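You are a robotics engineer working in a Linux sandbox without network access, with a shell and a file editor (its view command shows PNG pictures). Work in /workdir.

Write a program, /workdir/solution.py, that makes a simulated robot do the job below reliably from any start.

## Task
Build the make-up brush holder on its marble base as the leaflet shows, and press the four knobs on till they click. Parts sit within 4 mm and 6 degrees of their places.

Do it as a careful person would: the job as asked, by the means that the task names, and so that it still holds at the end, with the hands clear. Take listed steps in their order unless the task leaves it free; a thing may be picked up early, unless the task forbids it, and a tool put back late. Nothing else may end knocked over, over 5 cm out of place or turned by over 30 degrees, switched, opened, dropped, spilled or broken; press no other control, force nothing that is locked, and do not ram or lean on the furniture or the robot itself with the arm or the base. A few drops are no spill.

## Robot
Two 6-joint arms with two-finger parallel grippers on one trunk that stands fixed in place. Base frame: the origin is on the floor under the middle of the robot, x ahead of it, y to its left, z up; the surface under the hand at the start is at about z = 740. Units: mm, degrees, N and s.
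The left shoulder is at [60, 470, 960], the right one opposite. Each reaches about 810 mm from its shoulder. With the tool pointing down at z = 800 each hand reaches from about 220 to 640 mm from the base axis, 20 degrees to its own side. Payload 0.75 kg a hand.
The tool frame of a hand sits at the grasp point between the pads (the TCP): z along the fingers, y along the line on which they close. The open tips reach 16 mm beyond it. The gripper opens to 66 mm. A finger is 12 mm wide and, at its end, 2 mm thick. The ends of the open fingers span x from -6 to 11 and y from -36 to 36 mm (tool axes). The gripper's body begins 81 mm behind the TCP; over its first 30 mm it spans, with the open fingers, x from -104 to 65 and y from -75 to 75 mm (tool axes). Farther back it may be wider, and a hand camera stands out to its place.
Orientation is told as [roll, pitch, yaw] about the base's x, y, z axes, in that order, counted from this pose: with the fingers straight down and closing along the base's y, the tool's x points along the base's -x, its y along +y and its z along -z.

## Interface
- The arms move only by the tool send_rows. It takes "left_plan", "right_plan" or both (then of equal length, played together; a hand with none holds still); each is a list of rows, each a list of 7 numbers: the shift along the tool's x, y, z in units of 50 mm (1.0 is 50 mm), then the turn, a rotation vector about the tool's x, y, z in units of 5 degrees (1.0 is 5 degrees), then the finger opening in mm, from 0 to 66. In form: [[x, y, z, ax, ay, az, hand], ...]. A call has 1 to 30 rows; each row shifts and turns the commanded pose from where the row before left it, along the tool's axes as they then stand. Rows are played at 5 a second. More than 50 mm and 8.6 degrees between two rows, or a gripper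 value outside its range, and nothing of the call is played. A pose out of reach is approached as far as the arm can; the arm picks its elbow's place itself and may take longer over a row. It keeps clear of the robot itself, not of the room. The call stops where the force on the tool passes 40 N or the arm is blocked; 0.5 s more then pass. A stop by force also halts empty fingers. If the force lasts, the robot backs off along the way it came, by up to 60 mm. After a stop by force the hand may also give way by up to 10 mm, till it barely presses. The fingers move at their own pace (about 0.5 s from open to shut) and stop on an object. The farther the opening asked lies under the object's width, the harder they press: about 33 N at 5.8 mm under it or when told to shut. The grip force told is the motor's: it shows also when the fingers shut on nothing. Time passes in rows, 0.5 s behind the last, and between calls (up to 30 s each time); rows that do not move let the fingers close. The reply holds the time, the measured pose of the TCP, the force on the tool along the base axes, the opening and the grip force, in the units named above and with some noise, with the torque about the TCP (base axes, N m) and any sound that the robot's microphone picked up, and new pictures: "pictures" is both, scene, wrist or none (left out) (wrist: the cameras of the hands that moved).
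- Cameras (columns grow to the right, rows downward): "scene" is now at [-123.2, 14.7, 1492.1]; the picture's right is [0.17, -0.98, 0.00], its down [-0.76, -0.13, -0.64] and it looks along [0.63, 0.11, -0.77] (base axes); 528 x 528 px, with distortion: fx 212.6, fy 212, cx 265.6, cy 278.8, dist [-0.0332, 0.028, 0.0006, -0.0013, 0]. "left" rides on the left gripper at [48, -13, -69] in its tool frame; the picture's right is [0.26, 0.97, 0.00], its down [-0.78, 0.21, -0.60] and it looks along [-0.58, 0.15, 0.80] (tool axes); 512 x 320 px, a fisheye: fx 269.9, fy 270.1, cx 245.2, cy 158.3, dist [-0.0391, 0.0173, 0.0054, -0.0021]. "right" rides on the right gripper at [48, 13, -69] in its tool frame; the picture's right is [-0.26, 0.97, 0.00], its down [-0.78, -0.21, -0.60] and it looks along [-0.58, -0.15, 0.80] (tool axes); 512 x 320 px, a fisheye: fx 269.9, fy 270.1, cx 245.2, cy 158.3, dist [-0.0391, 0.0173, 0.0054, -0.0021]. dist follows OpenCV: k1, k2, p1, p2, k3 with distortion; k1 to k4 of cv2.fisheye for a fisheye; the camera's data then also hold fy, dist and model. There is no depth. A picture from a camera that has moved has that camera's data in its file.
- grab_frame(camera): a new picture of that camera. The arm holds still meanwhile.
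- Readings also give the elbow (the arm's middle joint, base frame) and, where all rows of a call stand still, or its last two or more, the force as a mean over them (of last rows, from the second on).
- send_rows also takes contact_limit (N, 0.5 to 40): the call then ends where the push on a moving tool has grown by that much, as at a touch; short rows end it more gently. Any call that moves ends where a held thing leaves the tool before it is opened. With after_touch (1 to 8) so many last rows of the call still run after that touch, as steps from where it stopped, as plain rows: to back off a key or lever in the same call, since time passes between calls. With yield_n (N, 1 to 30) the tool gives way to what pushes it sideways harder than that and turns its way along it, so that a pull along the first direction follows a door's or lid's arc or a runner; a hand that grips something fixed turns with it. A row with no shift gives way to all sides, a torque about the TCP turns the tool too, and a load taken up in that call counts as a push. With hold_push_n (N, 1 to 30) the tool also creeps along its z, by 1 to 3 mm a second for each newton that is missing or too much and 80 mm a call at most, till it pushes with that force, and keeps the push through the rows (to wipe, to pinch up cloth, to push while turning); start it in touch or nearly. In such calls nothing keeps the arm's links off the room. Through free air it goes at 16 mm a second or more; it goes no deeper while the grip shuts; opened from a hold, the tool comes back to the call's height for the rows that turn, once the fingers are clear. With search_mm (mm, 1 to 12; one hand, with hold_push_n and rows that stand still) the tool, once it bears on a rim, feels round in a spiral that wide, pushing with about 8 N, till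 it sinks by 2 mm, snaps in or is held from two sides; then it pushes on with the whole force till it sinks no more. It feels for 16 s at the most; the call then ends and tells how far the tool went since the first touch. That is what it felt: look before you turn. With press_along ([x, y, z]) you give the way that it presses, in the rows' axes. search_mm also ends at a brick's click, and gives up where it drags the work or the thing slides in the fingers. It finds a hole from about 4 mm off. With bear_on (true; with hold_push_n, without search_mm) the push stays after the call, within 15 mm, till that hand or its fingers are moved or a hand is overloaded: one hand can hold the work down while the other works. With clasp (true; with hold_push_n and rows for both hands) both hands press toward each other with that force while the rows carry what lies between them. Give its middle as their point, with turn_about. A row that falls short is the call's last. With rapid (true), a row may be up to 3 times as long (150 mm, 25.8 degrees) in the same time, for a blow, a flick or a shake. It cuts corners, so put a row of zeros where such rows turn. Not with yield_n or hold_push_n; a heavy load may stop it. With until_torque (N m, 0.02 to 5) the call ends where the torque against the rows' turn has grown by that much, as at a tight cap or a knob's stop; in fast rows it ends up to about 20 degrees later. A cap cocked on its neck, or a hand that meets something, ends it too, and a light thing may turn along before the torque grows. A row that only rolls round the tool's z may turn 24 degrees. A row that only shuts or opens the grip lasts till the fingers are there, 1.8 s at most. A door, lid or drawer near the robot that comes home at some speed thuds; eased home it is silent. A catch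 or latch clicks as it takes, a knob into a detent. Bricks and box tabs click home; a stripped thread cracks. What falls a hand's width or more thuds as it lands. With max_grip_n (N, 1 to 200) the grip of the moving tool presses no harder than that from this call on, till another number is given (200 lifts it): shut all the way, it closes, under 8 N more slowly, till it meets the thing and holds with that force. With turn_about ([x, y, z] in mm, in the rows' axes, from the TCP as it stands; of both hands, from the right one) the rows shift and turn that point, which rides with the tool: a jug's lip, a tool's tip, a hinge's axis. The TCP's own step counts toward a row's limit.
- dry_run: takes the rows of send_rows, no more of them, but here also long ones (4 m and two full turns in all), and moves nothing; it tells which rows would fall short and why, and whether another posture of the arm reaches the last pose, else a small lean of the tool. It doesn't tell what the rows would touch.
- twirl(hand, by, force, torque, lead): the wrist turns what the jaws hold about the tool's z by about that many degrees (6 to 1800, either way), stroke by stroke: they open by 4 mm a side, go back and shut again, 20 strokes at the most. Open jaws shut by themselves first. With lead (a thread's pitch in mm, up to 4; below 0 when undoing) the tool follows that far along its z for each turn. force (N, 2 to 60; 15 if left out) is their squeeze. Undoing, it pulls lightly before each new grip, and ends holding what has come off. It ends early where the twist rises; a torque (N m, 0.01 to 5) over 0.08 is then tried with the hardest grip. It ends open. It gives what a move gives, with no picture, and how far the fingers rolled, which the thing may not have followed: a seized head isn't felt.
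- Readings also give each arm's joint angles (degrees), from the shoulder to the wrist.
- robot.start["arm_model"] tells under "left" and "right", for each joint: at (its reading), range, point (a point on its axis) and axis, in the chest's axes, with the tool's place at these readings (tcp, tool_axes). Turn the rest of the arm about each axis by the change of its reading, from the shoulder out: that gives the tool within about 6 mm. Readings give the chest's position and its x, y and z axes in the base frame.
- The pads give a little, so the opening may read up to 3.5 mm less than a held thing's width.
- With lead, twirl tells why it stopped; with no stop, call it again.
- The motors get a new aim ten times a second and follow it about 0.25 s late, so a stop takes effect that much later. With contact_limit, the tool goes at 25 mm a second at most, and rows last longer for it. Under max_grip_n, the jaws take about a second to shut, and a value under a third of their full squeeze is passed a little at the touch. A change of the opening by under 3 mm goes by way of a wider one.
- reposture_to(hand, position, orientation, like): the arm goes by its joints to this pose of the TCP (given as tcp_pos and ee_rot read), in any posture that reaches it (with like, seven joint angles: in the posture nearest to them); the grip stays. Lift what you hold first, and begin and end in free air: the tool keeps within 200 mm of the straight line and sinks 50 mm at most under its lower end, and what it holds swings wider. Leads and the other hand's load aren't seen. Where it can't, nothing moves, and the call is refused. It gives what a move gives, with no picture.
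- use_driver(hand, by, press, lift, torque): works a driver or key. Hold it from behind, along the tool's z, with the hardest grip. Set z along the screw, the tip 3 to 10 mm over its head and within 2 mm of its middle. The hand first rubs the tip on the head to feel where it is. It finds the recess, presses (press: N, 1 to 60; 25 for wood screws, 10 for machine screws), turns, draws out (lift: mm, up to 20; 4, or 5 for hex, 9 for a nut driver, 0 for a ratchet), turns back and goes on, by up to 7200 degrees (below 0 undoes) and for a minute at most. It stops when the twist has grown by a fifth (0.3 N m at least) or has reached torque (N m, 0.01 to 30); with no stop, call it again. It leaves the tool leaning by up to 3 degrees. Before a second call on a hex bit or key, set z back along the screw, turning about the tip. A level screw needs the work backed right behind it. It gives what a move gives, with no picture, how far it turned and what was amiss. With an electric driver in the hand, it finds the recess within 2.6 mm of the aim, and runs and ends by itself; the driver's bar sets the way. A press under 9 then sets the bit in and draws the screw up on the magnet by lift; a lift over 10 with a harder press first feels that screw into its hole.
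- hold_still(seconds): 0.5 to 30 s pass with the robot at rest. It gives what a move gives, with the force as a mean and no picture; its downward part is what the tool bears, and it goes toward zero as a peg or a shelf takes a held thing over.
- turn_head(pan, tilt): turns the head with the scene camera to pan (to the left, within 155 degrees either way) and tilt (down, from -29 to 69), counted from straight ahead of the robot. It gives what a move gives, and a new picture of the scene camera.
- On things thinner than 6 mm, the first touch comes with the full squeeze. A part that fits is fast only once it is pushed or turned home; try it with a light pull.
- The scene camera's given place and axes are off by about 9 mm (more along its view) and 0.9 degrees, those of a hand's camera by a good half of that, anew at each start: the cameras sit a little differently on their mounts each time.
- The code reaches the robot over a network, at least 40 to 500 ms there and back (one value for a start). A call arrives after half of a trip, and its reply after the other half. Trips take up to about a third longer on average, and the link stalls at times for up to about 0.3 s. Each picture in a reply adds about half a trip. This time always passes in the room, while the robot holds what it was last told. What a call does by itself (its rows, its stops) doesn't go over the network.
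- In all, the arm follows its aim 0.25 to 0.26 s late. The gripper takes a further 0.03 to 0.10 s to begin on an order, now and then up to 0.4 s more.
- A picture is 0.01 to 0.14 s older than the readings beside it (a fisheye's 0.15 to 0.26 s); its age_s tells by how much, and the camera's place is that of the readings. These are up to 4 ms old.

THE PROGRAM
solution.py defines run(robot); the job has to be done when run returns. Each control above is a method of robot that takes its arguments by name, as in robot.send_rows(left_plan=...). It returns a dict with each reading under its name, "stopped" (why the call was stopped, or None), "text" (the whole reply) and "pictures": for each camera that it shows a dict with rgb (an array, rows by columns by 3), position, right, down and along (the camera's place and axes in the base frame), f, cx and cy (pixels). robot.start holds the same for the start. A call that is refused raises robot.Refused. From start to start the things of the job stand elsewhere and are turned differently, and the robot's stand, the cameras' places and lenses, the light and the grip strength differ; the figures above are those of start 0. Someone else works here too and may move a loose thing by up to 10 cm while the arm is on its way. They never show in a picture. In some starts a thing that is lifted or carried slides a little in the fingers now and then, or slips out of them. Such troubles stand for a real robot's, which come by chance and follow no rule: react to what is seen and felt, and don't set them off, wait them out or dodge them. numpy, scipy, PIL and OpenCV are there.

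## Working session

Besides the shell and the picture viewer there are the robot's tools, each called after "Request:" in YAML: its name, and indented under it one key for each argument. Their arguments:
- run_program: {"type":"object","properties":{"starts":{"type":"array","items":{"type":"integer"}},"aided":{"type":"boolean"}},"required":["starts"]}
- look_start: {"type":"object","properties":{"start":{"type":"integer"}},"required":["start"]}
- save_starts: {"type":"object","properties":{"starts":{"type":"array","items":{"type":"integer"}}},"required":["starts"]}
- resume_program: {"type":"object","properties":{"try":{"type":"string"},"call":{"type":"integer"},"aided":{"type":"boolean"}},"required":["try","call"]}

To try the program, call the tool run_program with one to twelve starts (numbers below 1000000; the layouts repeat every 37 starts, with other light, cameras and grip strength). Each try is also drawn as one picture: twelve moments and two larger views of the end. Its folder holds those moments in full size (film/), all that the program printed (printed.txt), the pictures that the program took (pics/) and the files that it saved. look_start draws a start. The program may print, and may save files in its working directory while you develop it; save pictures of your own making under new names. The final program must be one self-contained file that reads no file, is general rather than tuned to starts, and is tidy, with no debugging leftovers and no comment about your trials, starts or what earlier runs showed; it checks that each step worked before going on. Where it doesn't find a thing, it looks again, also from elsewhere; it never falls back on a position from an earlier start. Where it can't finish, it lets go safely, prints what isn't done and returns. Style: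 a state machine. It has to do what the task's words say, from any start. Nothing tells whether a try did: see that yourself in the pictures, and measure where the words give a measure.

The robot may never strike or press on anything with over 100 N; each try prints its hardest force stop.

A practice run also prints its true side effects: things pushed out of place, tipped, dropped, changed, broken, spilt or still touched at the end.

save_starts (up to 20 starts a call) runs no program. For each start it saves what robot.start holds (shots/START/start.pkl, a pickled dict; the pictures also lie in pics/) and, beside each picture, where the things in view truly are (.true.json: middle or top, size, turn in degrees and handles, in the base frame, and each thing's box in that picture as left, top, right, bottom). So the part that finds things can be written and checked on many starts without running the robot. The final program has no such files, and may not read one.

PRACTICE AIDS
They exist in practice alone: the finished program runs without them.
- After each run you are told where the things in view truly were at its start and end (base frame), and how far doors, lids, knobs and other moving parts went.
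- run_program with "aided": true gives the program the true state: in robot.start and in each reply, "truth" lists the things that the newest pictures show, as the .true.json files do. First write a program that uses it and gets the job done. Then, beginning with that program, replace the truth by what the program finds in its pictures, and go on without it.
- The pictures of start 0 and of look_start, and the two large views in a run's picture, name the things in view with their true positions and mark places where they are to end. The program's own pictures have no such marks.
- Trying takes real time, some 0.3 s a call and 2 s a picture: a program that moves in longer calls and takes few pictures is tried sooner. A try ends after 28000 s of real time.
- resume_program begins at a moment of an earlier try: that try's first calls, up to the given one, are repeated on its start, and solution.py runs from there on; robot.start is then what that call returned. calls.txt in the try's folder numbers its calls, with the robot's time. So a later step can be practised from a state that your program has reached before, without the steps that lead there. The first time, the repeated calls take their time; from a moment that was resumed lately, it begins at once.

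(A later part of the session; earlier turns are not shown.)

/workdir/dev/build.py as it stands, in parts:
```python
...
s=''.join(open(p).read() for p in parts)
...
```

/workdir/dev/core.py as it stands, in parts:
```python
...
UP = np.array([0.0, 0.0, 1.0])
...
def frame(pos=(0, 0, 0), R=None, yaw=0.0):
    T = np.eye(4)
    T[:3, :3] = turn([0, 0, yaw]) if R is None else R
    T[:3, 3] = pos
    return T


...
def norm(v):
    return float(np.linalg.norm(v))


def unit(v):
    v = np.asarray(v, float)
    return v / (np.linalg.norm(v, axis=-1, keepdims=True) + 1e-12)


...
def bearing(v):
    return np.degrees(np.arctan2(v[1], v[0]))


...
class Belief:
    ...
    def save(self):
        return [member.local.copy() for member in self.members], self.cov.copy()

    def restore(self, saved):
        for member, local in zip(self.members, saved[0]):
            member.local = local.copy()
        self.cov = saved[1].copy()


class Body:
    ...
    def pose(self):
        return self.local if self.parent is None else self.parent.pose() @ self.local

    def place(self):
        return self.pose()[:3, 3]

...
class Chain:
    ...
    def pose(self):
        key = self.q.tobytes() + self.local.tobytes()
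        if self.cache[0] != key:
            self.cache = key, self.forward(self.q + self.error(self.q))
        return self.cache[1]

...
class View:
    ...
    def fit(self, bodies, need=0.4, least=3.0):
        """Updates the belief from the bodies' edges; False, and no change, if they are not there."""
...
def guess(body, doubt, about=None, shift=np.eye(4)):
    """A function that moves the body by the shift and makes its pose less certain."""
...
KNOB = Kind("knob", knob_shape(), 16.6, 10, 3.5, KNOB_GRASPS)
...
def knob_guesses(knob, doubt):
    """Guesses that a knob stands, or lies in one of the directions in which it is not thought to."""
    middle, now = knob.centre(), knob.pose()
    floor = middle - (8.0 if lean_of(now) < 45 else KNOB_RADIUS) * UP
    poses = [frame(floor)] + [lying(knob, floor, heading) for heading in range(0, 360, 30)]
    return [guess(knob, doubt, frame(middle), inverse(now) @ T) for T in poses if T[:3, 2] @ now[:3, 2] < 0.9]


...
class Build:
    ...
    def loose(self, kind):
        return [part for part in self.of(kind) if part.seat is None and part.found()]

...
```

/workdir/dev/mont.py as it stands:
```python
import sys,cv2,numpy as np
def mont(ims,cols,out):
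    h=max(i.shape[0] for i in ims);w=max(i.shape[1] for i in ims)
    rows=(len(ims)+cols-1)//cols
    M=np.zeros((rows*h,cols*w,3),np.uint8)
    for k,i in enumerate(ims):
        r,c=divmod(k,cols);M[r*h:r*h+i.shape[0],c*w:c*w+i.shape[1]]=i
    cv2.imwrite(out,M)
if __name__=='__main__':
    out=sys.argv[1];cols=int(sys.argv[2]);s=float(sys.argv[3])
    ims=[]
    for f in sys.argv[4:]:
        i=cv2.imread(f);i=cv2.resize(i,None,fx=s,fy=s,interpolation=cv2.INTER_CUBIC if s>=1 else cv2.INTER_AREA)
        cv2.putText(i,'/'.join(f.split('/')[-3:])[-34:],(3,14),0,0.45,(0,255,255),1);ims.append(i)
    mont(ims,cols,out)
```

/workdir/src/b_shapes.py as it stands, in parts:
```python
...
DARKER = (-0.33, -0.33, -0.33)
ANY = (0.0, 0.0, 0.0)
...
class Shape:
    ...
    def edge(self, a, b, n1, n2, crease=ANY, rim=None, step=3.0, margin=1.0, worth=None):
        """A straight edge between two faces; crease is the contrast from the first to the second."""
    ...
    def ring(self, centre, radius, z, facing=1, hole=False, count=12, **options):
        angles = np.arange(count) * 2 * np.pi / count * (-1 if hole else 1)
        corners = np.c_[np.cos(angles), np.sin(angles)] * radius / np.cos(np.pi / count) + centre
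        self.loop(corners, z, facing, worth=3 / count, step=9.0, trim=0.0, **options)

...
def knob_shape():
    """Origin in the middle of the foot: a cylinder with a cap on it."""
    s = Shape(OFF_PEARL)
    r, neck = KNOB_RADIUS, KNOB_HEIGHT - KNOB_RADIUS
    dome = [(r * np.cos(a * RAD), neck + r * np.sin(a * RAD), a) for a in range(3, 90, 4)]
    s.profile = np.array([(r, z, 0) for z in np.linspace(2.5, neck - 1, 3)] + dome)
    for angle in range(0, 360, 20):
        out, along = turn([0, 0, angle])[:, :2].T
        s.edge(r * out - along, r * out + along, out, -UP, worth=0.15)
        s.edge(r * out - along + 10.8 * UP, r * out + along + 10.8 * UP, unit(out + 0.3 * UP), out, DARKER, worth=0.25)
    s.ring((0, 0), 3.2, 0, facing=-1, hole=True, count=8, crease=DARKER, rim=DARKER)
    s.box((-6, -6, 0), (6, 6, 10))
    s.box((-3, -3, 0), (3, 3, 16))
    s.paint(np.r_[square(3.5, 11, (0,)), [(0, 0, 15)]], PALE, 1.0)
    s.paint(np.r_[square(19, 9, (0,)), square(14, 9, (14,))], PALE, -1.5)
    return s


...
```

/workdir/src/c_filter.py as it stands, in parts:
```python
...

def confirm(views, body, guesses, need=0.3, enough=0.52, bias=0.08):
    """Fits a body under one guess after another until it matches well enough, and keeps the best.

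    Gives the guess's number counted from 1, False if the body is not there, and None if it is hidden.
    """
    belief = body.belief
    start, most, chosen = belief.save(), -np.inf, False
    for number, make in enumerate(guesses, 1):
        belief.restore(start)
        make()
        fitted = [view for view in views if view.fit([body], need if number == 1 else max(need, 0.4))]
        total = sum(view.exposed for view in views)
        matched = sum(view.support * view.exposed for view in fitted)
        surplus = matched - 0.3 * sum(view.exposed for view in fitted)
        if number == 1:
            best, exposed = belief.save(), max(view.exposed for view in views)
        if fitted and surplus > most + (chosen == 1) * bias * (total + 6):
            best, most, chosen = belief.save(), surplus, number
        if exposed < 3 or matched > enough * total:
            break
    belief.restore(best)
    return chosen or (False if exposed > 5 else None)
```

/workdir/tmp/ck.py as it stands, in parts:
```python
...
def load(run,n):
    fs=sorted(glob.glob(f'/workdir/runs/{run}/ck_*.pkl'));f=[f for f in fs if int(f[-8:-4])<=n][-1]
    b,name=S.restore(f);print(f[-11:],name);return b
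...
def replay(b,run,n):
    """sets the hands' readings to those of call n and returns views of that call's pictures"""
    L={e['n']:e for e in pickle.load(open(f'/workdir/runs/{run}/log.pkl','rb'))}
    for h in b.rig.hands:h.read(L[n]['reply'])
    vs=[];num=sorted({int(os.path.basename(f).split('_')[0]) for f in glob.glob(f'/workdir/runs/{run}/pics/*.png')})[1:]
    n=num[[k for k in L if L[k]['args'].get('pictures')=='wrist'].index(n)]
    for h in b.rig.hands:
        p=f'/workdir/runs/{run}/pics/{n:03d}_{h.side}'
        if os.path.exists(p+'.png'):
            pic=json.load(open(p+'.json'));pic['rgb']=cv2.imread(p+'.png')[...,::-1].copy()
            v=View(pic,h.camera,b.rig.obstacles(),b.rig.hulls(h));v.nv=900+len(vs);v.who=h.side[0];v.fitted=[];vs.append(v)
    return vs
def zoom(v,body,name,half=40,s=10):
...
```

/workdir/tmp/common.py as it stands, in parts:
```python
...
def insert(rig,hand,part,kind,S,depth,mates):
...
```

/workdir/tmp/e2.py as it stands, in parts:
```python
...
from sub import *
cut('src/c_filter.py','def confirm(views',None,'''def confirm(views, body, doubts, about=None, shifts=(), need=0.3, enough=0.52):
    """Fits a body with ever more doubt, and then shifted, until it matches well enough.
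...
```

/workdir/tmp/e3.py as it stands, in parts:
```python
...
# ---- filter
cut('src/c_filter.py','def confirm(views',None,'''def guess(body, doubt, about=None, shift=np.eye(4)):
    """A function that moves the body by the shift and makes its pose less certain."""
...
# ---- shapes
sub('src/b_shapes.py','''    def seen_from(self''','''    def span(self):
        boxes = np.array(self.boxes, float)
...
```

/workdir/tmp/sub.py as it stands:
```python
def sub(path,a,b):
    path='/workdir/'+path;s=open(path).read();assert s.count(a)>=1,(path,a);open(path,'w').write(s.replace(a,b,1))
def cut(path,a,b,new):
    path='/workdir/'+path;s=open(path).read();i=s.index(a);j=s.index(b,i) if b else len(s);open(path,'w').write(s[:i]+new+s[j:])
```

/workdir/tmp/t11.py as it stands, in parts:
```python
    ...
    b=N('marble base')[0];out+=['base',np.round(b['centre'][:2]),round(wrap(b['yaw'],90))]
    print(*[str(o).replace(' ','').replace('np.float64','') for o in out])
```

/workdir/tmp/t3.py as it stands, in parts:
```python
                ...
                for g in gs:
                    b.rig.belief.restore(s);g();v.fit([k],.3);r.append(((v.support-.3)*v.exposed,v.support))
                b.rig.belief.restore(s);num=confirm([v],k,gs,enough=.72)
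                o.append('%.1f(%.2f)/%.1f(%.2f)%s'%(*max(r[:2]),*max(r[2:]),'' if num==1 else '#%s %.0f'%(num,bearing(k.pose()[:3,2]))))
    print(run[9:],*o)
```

```bash
cd /workdir/tmp; cat > t4.py <<'E'
from ck import *
run='019_start3';n=448
LG={e['n']:e for e in pickle.load(open(f'/workdir/runs/{run}/log.pkl','rb'))}
b=load(run,n);k=min(b.loose(KNOB),key=lambda k:norm(k.place()-(572,-42,740)));k.shape=KNOB.shape
for j,m in enumerate([m for m in LG if m>n and LG[m]['args'].get('pictures')=='wrist'][:2]):
    v,=replay(b,run,m);level=np.array([2,2,.3,0,0,4]);s=b.rig.belief.save();r=[]
    for g in [guess(k,2*level,frame(k.place()))]+knob_guesses(k,2*level):
        b.rig.belief.restore(s);g();v.fit([k],.1);r.append((v.support,v.exposed,bearing(k.pose()[:3,2]),b.rig.belief.save()))
    print([(round(a,2),round(e),round(c)) for a,e,c,_ in r])
    b.rig.belief.restore(max(r[1:],key=lambda x:x[0])[3]);zoom(v,k,'z%d.png'%j,32,9);b.rig.belief.restore(r[0][3])
E
python t4.py | sed 's/np.float64//g'; cd ..; python dev/mont.py tmp/m.png 2 1 tmp/z0.png tmp/z1.png
```

```text
ck_0448.pkl fetch
[((0.55), 8, 0), ((0.58), 8, 17), ((0.59), 8, 20), ((0.33), 9, 52), ((0.35), 10, 91), ((0.38), 7, 117), ((0.24), 8, 155), ((0.35), 7, -175), ((0.45), 7, -154), ((0.32), 7, -117), ((0.45), 8, -69), ((0.46), 8, -66), ((0.41), 10, -24)]
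[((0.53), 8, 0), ((0.56), 7, 19), ((0.59), 8, 21), ((0.27), 9, 60), ((0.3), 9, 90), ((0.37), 7, 119), ((0.3), 7, 142), ((0.34), 7, -171), ((0.47), 6, -157), ((0.34), 7, -112), ((0.41), 7, -85), ((0.51), 7, -65), ((0.43), 9, -30)]
```

View /workdir/tmp/m.png

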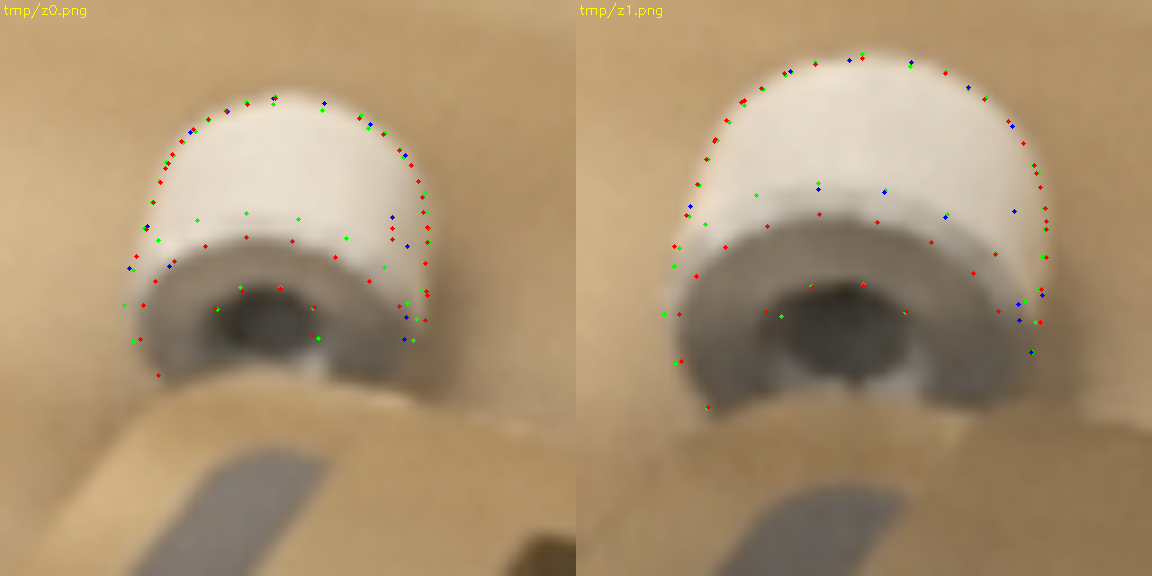

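```bash
cd /workdir; cat > tmp/e5.py <<'E'
import sys;sys.path.insert(0,'/workdir/tmp')
from sub import *
cut('src/b_shapes.py','        s.edge(r * out - along, r * out + along, out, -UP','    s.ring((0, 0), 3.2','''        for radius, z, first, second, crease, worth in ((r - 1, 0, unit(out - UP), -UP, DARKER, 0.3),
                                                        (r, 1, out, unit(out - UP), ANY, 0.15),
                                                        (r, 10.8, unit(out + 0.3 * UP), out, DARKER, 0.25)):
            middle = radius * out + z * UP
            s.edge(middle - along, middle + along, first, second, crease, worth=worth)
''')
sub('src/c_filter.py','''        surplus = matched - 0.3 * sum(view.exposed for view in fitted)
''','''        quality = (matched - 0.3 * sum(view.exposed for view in fitted)) / (total + 4)
''')
sub('src/c_filter.py','''surplus > most + (chosen == 1) * bias * (total + 6):
            best, most, chosen = belief.save(), surplus, number''','''quality > most + (0.07 if chosen == 1 else 0.01):
            best, most, chosen = belief.save(), quality, number''')
sub('src/c_filter.py',', enough=0.52, bias=0.08)',', enough=0.52)')
E
python tmp/e5.py; python dev/build.py tmp/dbg.py; cd tmp; sed -i 's/r.append(((v.support-.3)\*v.exposed,v.support))/r.append(((v.support-.3)*v.exposed\/(v.exposed+4)*100,))/; s/%.1f(%.2f)\/%.1f(%.2f)%s/%.0f\/%.0f%s/' t3.py; python t3.py 019_start{3,0,1,2,4,7,8,9,10,11,19}
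```

```text
3 29/18 32/17 17/24#4 20 17/16
0 19/9 22/3 26/6 23/-0 13/5 11/-3 31/13 30/16 23/16 27/12
1 30/5 28/6 29/6 21/3 28/6 22/4 26/14 28/8
2 29/17 27/5 20/4 17/0 26/18 21/11 29/19 26/18 26/18 27/13
4 24/1 18/1 26/6 23/3 31/10 27/7 26/13 30/10 25/10 25/11
7 28/3 21/10 27/10 21/1 30/16 27/17 26/18 29/17
8 29/13 23/2 10/-3 4/-9 -10/4#False 0 -13/1#False 0 27/10 24/4 27/4 25/2
9 28/13 17/9 20/1 16/1 19/3 17/-2 31/16 28/16
10 29/8 29/11 30/13 28/7 19/20 30/16#2 0 28/16 27/12
11 19/6 14/-5 20/10 20/2 23/6 22/1 17/2#2 0 20/-2
19 31/13 29/14 21/8 19/-2 26/8 25/12 16/16 21/9#2 0
```

```bash
cd /workdir; wc -l src/*; ls runs | tail -20; cat dev/build.py
```

```text
   152 src/a_geom.py
   275 src/b_shapes.py
   380 src/c_filter.py
   119 src/ca_find.py
    77 src/cb_hunt.py
   201 src/d_hand.py
   187 src/e_plan.py
   182 src/f_parts.py
   334 src/g_fit.py
   480 src/h_job.py
  2387 total
019_start10
019_start11
019_start19
019_start2
019_start3
019_start4
019_start6
019_start7
019_start8
019_start9
020_start12
020_start13
020_start14
020_start15
020_start16
020_start17
020_start38
020_start45
020_start48
020_start56
import sys,glob
parts=sorted(glob.glob('/workdir/src/*.py'))
s=''.join(open(p).read() for p in parts)
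open('/workdir/dev/core.py','w').write(s)
if len(sys.argv)>1:
    open('/workdir/solution.py','w').write(s+''.join('\n\n'+open(p).read() for p in sys.argv[1:] if p!='final'))
```

```bash
cd /workdir; cat src/h_job.py
```

```text
# ---------------------------------------------------------------- where the base should stand

def strain(rig, places):
    """How hard the arms find it to reach all seats of a base at these places (x, y, yaw)."""
    terms = []
    for hand, askew_cost, limit, scale in ((rig.left, -0.8, 490, 25), (rig.right, 1.1, 610, 40)):
        x, y = (places[:, :2] - hand.chain.shoulder[:2]).T
        askew = abs(wrap(places[:, 2] - np.degrees(np.arctan2(y, x)), 90))
        terms.append(np.maximum(np.hypot(x, y) + askew_cost * askew - limit, 0) / scale)
    return np.hypot(*terms)


def inset_in(outline, points):
    """How far the points lie inside a convex outline that runs anticlockwise."""
    along = unit(np.roll(outline, -1, 0) - outline)
    inward = np.c_[-along[:, 1], along[:, 0]]
    return (points @ inward.T - (outline * inward).sum(1)).min(-1)


def off_path(points, start, ends):
    """The distances of points from the lines that lead from a start to each end."""
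    way = ends - start
    t = np.clip((points - start) @ way.T / (np.square(way).sum(1) + 1e-9), 0, 1)
    return np.linalg.norm(points[:, None] - start - t[..., None] * way, axis=-1)


def plan_slide(rig, base, goal):
    """The hand and the grasp, on a free socket's wall, with which the base can be slid to the goal."""
    things, options = rig.obstacles(base), []
    path = [base.pose(), *between(base.pose(), goal, 50, 15)]
    for hand, (cost, grasp) in itertools.product(rig.hands, BASE.grasps):
        spare = min(15, *(ease(hand, T @ grasp) for T in path))
        trailing = norm((path[0] @ grasp)[:2, 3] - goal[:2, 3]) - norm(path[0][:2, 3] - goal[:2, 3])
        if spare > 1:
            options.append((cost - spare + 0.15 * trailing, len(options), hand, grasp))
    for _, _, hand, grasp in sorted(options)[:20]:
        if min(room(hand, backed(T @ grasp, back), 18, things) for T in path for back in (0, 40)) > 4:
            return hand, grasp
    return None


def base_goals(rig, base, table, knobs):
    """Poses to which the base can be slid, better than its own and best first, with the knobs in the way."""
    here = np.r_[base.place()[:2], yaw_of(base.pose())]
    places = np.array(list(itertools.product(range(250, 560, 10), range(-30, 230, 10), here[2] + np.arange(-28, 29, 7))))
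    spots = np.reshape([knob.place()[:2] for knob in knobs], (-1, 2))
    in_way = off_path(spots, here[:2], places[:, :2]) < 105
    cost = (strain(rig, places) ** 2 + np.linalg.norm(places[:, :2] - here[:2], axis=1) / 300
            + abs(places[:, 2] - here[2]) / 100 + 0.5 * in_way.sum(0))
    slight = (np.linalg.norm(places[:, :2] - here[:2], axis=1) < 25) & (abs(places[:, 2] - here[2]) < 12)
    cost[slight | (inset_in(table, places[:, :2]) < 72)] = np.inf
    fixtures = [thing for thing in rig.obstacles() if not isinstance(thing, Part)]
    rim = square(BASE_HALF, -12, np.linspace(-60, 45, 8))
    needed = min(10.0, clearance(apply(base.pose(), rim), fixtures) - 1)
    for k in np.argsort(cost)[:(cost < 0.8 * strain(rig, here[None])[0] ** 2 - 0.2).sum()]:
        goal = frame((*places[k, :2], base.place()[2]), yaw=places[k, 2])
        if all(clearance(apply(T, rim), fixtures, 12) >= needed for T in between(base.pose(), goal, 20, 7)[::-1]):
            yield goal, [knob for knob, near in zip(knobs, in_way[:, k]) if near]


# ---------------------------------------------------------------- the job

ORDER = [WHITE, TEAL] + [POST] * 4 + [PANE] * 4 + [FRAME] + [KNOB] * 4
SURVEY = [("left", 280, 330, 0), ("left", 280, 110, 0), ("right", 280, -330, 0), ("right", 280, -110, 0),
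          ("right", 390, -220, 0), ("right", 390, -430, 0), ("right", 330, -60, 30), ("left", 390, 220, 0),
          ("left", 330, 60, -30), ("left", 390, 430, 0), ("right", 250, -220, -40), ("right", 420, -130, 50)]


class Build:
    """The job as a state machine: each state is a method that returns the next state."""

    MOST_ATTEMPTS, MOST_SETBACKS = 14, 7

    def __init__(self, robot):
        self.rig = rig = Rig(robot)
        self.base, self.leaflet = Part(rig, BASE), rig.add("leaflet", leaflet_shape())
        self.rack, self.board = rig.add("rack", RACK), rig.add("board", BOARD)
        self.parts = [Part(rig, kind) for kind in ORDER]
        for slot, plate in enumerate(self.of(TEAL) + self.of(WHITE) + self.of(PANE)):
            plate.put(self.rack, frame((0, 40 * slot, 13)), [1.2, 0.7, 0.3, 1.5, 0.1, 0.5])
        for y, post in zip((84, 28, -28, -84), self.of(POST)):
            post.put(self.board, frame((0, y, 12)), [0.4, 0.4, 0.3, 0.3, 0.3, 1.0])
        self.of(FRAME)[0].put(self.board, frame((-100, 55, 21)), [1.0, 1.0, 0.3, 0.1, 0.1, 1.0])
        self.table, self.leaflet_score = np.zeros((0, 2)), 0.5
        self.part = self.hand = self.fitter = self.trouble = self.last_seen = None
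        self.slides = self.setbacks = 0

    def run(self):
        state = self.wake
        while state:
            try:
                state = state()
            except (Trouble, self.rig.robot.Refused) as trouble:
                self.trouble, self.setbacks = trouble, self.setbacks + 1
                if state == self.finish:
                    state = self.report
                elif state == self.give_up:
                    state = self.finish
                else:
                    state = self.recover if self.setbacks <= self.MOST_SETBACKS else self.give_up

    # What is known

    def of(self, kind):
        return [part for part in self.parts if part.kind is kind]

    def built(self, kind):
        return [part for part in self.of(kind) if part.seat is not None]

    def loose(self, kind):
        return [part for part in self.of(kind) if part.seat is None and part.found()]

    def due(self):
        """The sort of part that the leaflet asks for next."""
        return next((part.kind for part in self.parts if part.seat is None), None)

    def members(self, holder):
        return [part for part in self.parts if part.parent is holder and part.placed]

    def vacancy(self, kind, hand):
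        """The next seat for a part (as poses in the base's frame), its mates and the points to watch."""
        posts = self.built(POST)
        if kind is WHITE:
            return [frame(-GROOVE_DEPTH * UP, yaw=yaw) for yaw in QUARTERS], [], [(-37, 0, 6), (37, 0, 6), (0, 0, 40)]
        if kind is TEAL:
            white, = self.built(WHITE)
            return [white.seat @ frame(yaw=yaw) for yaw in (90, 270)], [white], [(0, 0, z) for z in (6, 40, 80)]
        if kind is FRAME:
            return [frame(POST_TOP * UP, yaw=yaw) for yaw in QUARTERS], posts, square(PITCH, 18, (PITCH,))
        free = [place for place in square(PITCH, 0, (0 if kind is PANE else PITCH,))
                if all(norm(part.seat[:2, 3] - place[:2]) > 9 for part in self.built(kind))]
        place = max(free, key=lambda place: norm(apply(self.base.pose(), place) - hand.chain.shoulder))
        if kind is POST:
            return [frame(place - SOCKET_DEPTH * UP, yaw=yaw) for yaw in QUARTERS], [], [(0, 0, 13), (0, 0, 32)]
        if kind is PANE:
            mates = [post for post in posts if norm(post.seat[:2, 3] - place[:2]) < 50]
            return [frame(place, yaw=bearing(place) + yaw) for yaw in (90, 270)], mates, [(-38, 0, 85), (38, 0, 85)]
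        top = place + (POST_TOP + FRAME_HEIGHT + 1) * UP
        return [frame(top, yaw=yaw) for yaw in range(0, 360, 20)], self.built(FRAME), [(0, 0, 8), (0, 0, 25)]

    # Looking round

    def take_in(self, hand):
        """Notes all that the hand's camera shows of the table and of the things not yet found."""
        if not hand.calibrated:
            self.rig.calibrate(hand)
        view, = self.rig.look(hand)
        colours = Colours(view, self.rig.woods)
        for holder in (self.base, self.board, self.rack):
            edged = [body for body in (holder, *self.members(holder)) if len(body.shape.rows)]
            if edged and holder.placed:
                view.fit(edged, need=0.45, least=12)
            elif edged:
                locate(colours, holder, self.members(holder), BASE_HEIGHT * (holder is self.base))
        dots = self.leaflet.shape.dots + (0, 0, TABLE_Z, 0, 0)
        for place in colours.spot(dots, lambda places: abs(places[:, 2]) < 50, self.leaflet_score)[:1]:
            self.leaflet.put(None, frame((*place[:2], TABLE_Z), yaw=place[2]), np.zeros(6))
            self.leaflet_score = colours.score(dots, place[None])[0]
        bare = np.r_[self.table, colours.table()].astype(np.float32)
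        self.table = cv2.convexHull(bare)[:, 0].astype(float) if len(bare) else self.table
        self.note_knobs(colours)

    def note_knobs(self, colours):
        taken = [knob for knob in self.of(KNOB) if knob.parent is not None]
        for xy in colours.knobs(KNOB.shape):
            holders = [holder for holder in (self.board, self.rack) if holder.placed]
            place = np.array([*xy, TABLE_Z + 9 * (clearance(np.array([(*xy, TABLE_Z + 4)]), holders) < 0)])
            others = [thing for thing in self.rig.obstacles() if thing not in self.of(KNOB) or thing in taken]
            free = [knob for knob in self.of(KNOB) if knob not in taken]
            apart = [norm(knob.place() - place) if knob.placed else 32 for knob in free]
            if free and min(apart) <= 32 and not blocked(colours.view.camera.place(), place[None] + 14 * UP, others)[0]:
                taken.append(free[int(np.argmin(apart))])
                taken[-1].put(None, frame(place), [8, 8, 0.5, 0, 0, 0])

    def missing(self):
        """What has to be found before the job can go on."""
        wanted = [self.base] + [part for part in self.parts if part.seat is None and part.kind is not KNOB]
        return [part for part in wanted if not part.found()] or (self.due() is KNOB and not self.loose(KNOB))

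    def nearest_hand(self, place):
        return min((hand for hand in self.rig.hands if not hand.load), key=lambda hand: norm(hand.chain.shoulder - place))

    def refind(self, thing):
        """Looks down on the place of a thing that may have been moved. False if it is not found."""
        place, yaw, members = thing.place(), yaw_of(thing.pose()), self.members(thing)
        hand = self.nearest_hand(place)
        go_look(hand, np.mean([body.place() for body in members or [thing]], 0) + 20 * UP, 300, 58)
        colours = Colours(self.rig.look(hand)[0], self.rig.woods)

        def near(places):
            return (np.linalg.norm(places[:, :2] - place[:2], axis=1) < 170) & (abs(wrap(places[:, 2] - yaw)) < 44)

        if thing in self.of(KNOB):
            thing.placed = False
            self.note_knobs(colours)
            return thing.placed
        found = locate(colours, thing, members, BASE_HEIGHT * (thing is self.base), near)
        if thing is self.base:
            self.note_knobs(colours)
        return found

    def shoot_round(self, centre, distance):
        """Views of a place from three sides."""
        hand, shots = self.nearest_hand(centre), []

        def merit(eye):
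            return min([220] + [norm(eye - shot.view.camera.place()) for shot in shots]) / 60

        for stand in self.rig.stands:
            go_look(hand, centre, distance, 55, merit=merit)
            shots.append(self.rig.shoot(hand, stand))
        return shots

    # The states

    def wake(self):
        for hand in self.rig.hands:
            hand.jump(rest_pose(hand))
        return self.survey

    def survey(self):
        """Looks over the table, and from further places while something is missing."""
        for number, (side, x, y, heading) in enumerate(SURVEY):
            if not self.missing() and (number > 3 or self.part):
                return self.place_base
            hand = getattr(self.rig, side)
            hand.opening = 66.0
            travel(hand, frame((x, y, TABLE_Z + 280), hand_axes(heading)))
            self.take_in(hand)
        if self.missing():
            raise Trouble("a part was not found")
        return self.place_base

    def place_base(self):
        """Slides the base to where both arms reach all of it, unless it stands well enough."""
        rig, base = self.rig, self.base
        if strain(rig, np.array([[*base.place()[:2], yaw_of(base.pose())]]))[0] < 0.9 or self.slides > 5:
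            return self.fetch
        for goal, knobs in itertools.islice(base_goals(rig, base, self.table, self.loose(KNOB)), 25):
            plan = plan_slide(rig, base, goal)
            if plan:
                self.slides += 1
                if knobs:
                    self.restage(knobs[0], goal)
                else:
                    self.slide_base(*plan, goal)
                return self.survey
        return self.fetch

    def slide_base(self, hand, grasp, goal):
        base = self.part = self.base
        self.hand = hand
        make_way(hand, *(T @ grasp for T in between(base.pose(), goal, 50, 15)))
        reach_for(hand, base, grasp, 18.0, 15)
        close_on(hand, base)
        base.join(hand.tool)
        hand.glide(goal @ inverse(base.local), step=7, free=False)
        self.leave_base()
        base.placed = self.refind(base)

    def leave_base(self):
        T = self.base.pose()
        self.base.put(None, frame((*T[:2, 3], TABLE_Z + BASE_HEIGHT), yaw=yaw_of(T)), [5, 5, 0.4, 0.15, 0.15, 6])
        let_go(self.hand)

    def free_spots(self, part, goal):
        """Spots of bare table in easy reach that lie off the base's way to the goal, best first."""
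        rig, spots = self.rig, TABLE_CELLS[::2, ::2].reshape(-1, 3)
        size = norm(np.subtract(*part.shape.span())) / 2
        spots = spots[(inset_in(self.table, spots[:, :2]) > size + 18)
                      & (off_path(spots[:, :2], self.base.place()[:2], goal[None, :2, 3])[:, 0] > size + 133)]
        reach = np.min([np.linalg.norm((spots - hand.chain.shoulder)[:, :2], axis=1) for hand in rig.hands], 0)
        cost = np.maximum(abs(reach - 470) - 80, 0) + 0.25 * np.linalg.norm(spots - part.place(), axis=1)
        wanted = max(42, size + 12)
        free = [spot for spot in spots[np.argsort(cost)] if clearance(spot[None], rig.obstacles(part), 100) > wanted]
        return distinct(np.reshape(free, (-1, 3)), 45.0, 25)

    def handy(self, part, T):
        """Whether the part could be taken to its seat from this pose."""
        before = part.parent, part.local
        part.parent, part.local = None, T
        grasp = self.best_plan(part)[3]
        part.parent, part.local = before
        return grasp is not None

    def restage(self, part, goal):
        """Moves a part to a free spot of the table, where it is out of the way and easier to take."""
        options = {hand: list(grips(hand, part)) for hand in self.rig.hands}
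        self.part, self.hand, self.fitter, self.last_seen = part, None, None, part.centre()
        for spot in self.free_spots(part, goal):
            for poses in stages(part, spot):
                plans = [(*plan_move(hand, part, poses, options[hand]), hand) for hand in options]
                _, grasp, index, hand = max(plans, key=lambda plan: plan[0])
                if grasp is not None and (part.kind is not self.due() or self.handy(part, poses[index])):
                    self.hand = hand
                    pick(hand, part, grasp)
                    return set_down(hand, poses[index])
        raise Trouble(f"the {part.name} or its seat is out of reach")

    def best_plan(self, part):
        """The score, hand and grasp that suit the part and its seat best, and what is known of that seat."""
        plans = []
        for hand in self.rig.hands:
            seats, mates, sights = self.vacancy(part.kind, hand)
            score, grasp, index = plan_move(hand, part, [self.base.pose() @ seat for seat in seats])
            plans.append((score, part, hand, grasp, seats[index or 0], mates, sights))
        return max(plans, key=lambda plan: plan[0])

    def fetch(self):
        """Picks up a part of the sort that is due: one that is astray first, and of the knobs the hardest to reach."""
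        kind, self.fitter = self.due(), None
        if kind is None:
            return self.finish
        parts = sorted(self.loose(kind), key=lambda part: (part.parent is not None, -lean_of(part.pose()) // 20))
        plans = map(self.best_plan, parts)
        if kind is KNOB:
            plan = min(plans, key=lambda plan: plan[0])
        else:
            plan = next((plan for plan in plans if plan[3] is not None), None)
        if plan is None or plan[3] is None:
            self.setbacks += 1
            self.restage(plan[1] if plan else parts[0], self.base.pose())
            return self.fetch if self.setbacks <= self.MOST_SETBACKS else self.give_up
        _, self.part, self.hand, grasp, *target = plan
        self.last_seen = self.part.centre()
        pick(self.hand, self.part, grasp)
        self.fitter = Fitter(self.hand, self.base, *target)
        self.rig.sounds = ""
        self.fitter.watch()
        return self.carry

    def carry(self):
        f = self.fitter
        if not f.engaged():
            travel(f.hand, f.tool(raised(f.kind.entry + 12)))
        f.look(slide=2.0)
        return self.seat

    def seat(self):
        """Makes one attempt to seat the part and looks at what came of it; now and then from a new side."""
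        f = self.fitter
        if f.attempts >= self.MOST_ATTEMPTS:
            self.trouble = f"the {f.kind.name} would not go in"
            return self.give_up
        f.attempts += 1
        home = ROUTINES[f.kind](f, f.attempts - 1)
        f.look(slide=0.8)
        if home if f.kind is KNOB else f.seated() and (home or f.kind is not WHITE):
            return self.release
        if f.kind is KNOB and f.attempts == 5:
            f.lift(KNOB.entry + 15)
            self.put_back()
            return self.fetch
        return self.seat if f.attempts % 3 else self.change_view

    def change_view(self):
        f = self.fitter
        f.watch(shun=f.watcher.camera.place())
        return self.carry

    def release(self):
        f = self.fitter
        resting = f.seat @ lean_white(f) if f.kind is WHITE else f.seat
        f.part.seat = f.seat
        f.part.put(self.base, resting, SEAT_DOUBTS.get(f.kind, LEAN_DOUBTS)[0 if f.kind is WHITE else -1])
        let_go(f.hand)
        return self.check

    def check(self):
        """Sees that the part has stayed in its seat."""
        f = self.fitter
        f.hand.grip(66.0, 2)
        views = self.rig.look(f.watcher, f.hand)
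        confirm_base(views, self.base)
        if confirm_seated(views, f.part) is False:
            raise Gone(f.part)
        if f.kind is TEAL:
            confirm_seated(views, f.mates[0])
        self.setbacks, self.fitter = 0, None
        return self.survey

    def recover(self):
        """After a setback: keeps what is still held, and has the things concerned found again."""
        hand, part, trouble = self.hand, self.part, self.trouble
        load = hand.load if hand else None
        if load is self.base:
            self.leave_base()
        elif load and hand.holds(load.kind):
            return self.carry_on
        elif load:
            self.last_seen = part.centre()
            part.go_back()
            if part.kind is KNOB:
                part.put(None, frame((*self.last_seen[:2], TABLE_Z)), np.zeros(6))
            let_go(hand)
        for hand in self.rig.hands:
            if room(hand, hand.pose(), hand.width, self.rig.obstacles()) < 15:
                let_go(hand)
        self.fitter = None
        if isinstance(trouble, Gone) and trouble.thing is self.base or part is self.base:
            self.base.placed = self.refind(self.base)
        elif part is None or isinstance(trouble, Turned):
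            pass
        elif part.kind is KNOB:
            if part.seat is None:
                self.refind(part)
        elif load or part.parent not in (self.board, self.rack) or self.setbacks > 1 or not self.refind(part.parent):
            return self.search
        return self.survey

    def carry_on(self):
        """Goes on with the part that is still in the fingers."""
        if self.fitter is None or self.setbacks > 3 and self.part.kind is KNOB:
            self.put_back()
            return self.survey
        if isinstance(self.trouble, Gone) and self.trouble.thing is self.base:
            self.refind(self.base)
        return self.change_view

    def search(self):
        """Finds a part that has gone missing, and any of its neighbours that it has upset."""
        lost, centre = self.part, np.array([*self.last_seen[:2], TABLE_Z + 40])
        shots = self.shoot_round(centre, 240 if self.setbacks % 2 else 320)
        views = [shot.view for shot in shots]
        near = [part for part in self.parts if part.seat is None and part.kind is not KNOB and part is not lost
                and (not part.placed or norm(part.centre() - centre) < 190)]
        for part in near + [lost]:
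            if part.placed:
                found = confirm(views, part, [guess(part, doubt) for doubt in LEAN_DOUBTS], need=0.48)
                shown = [shot.shows(part) for shot in shots]
                part.placed = False not in shown and (bool(found) if part is lost else found is not False)
        for view in views:
            view.bodies = self.rig.obstacles()
        seat, lost.seat = lost.seat, lost.seat if lost.placed else None
        for part in sorted(near + [lost], key=lambda part: part.kind is not FRAME):
            if not part.placed and not Hunt(shots, part, self.rig.obstacles()).find(centre, 200):
                raise Trouble(f"the {part.name} was not found")
            for view in views:
                view.bodies = self.rig.obstacles()
        if seat is not None and at_seat(lost.kind, inverse(self.base.pose() @ seat) @ lost.pose()):
            lost.seat = seat
            lost.put(self.base, seat, LEAN_DOUBTS[-1])
        return self.survey

    def put_back(self):
        holder, local = self.part.origin
        self.fitter = None
        set_down(self.hand, local if holder is None else holder.pose() @ local)
        if holder is not None:
            self.part.go_back()

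    def give_up(self):
        """Puts a part that is still held back where it came from."""
        hand, f = self.hand, self.fitter
        if hand and hand.load is self.base:
            self.leave_base()
        elif hand and hand.load:
            if f and f.engaged():
                f.lift(f.kind.entry + 12)
            self.put_back()
        return self.finish

    def finish(self):
        for hand in self.rig.hands:
            if hand.load:
                let_go(hand)
        for hand in self.rig.hands:
            hand.opening = 66.0
            rest(hand)
        return self.report

    def report(self):
        left = [part.name for part in self.parts if part.seat is None]
        print(f"Not done ({self.trouble}): " + ", ".join(left) if left else "The holder is built.")


def run(robot):
    Build(robot).run()
```

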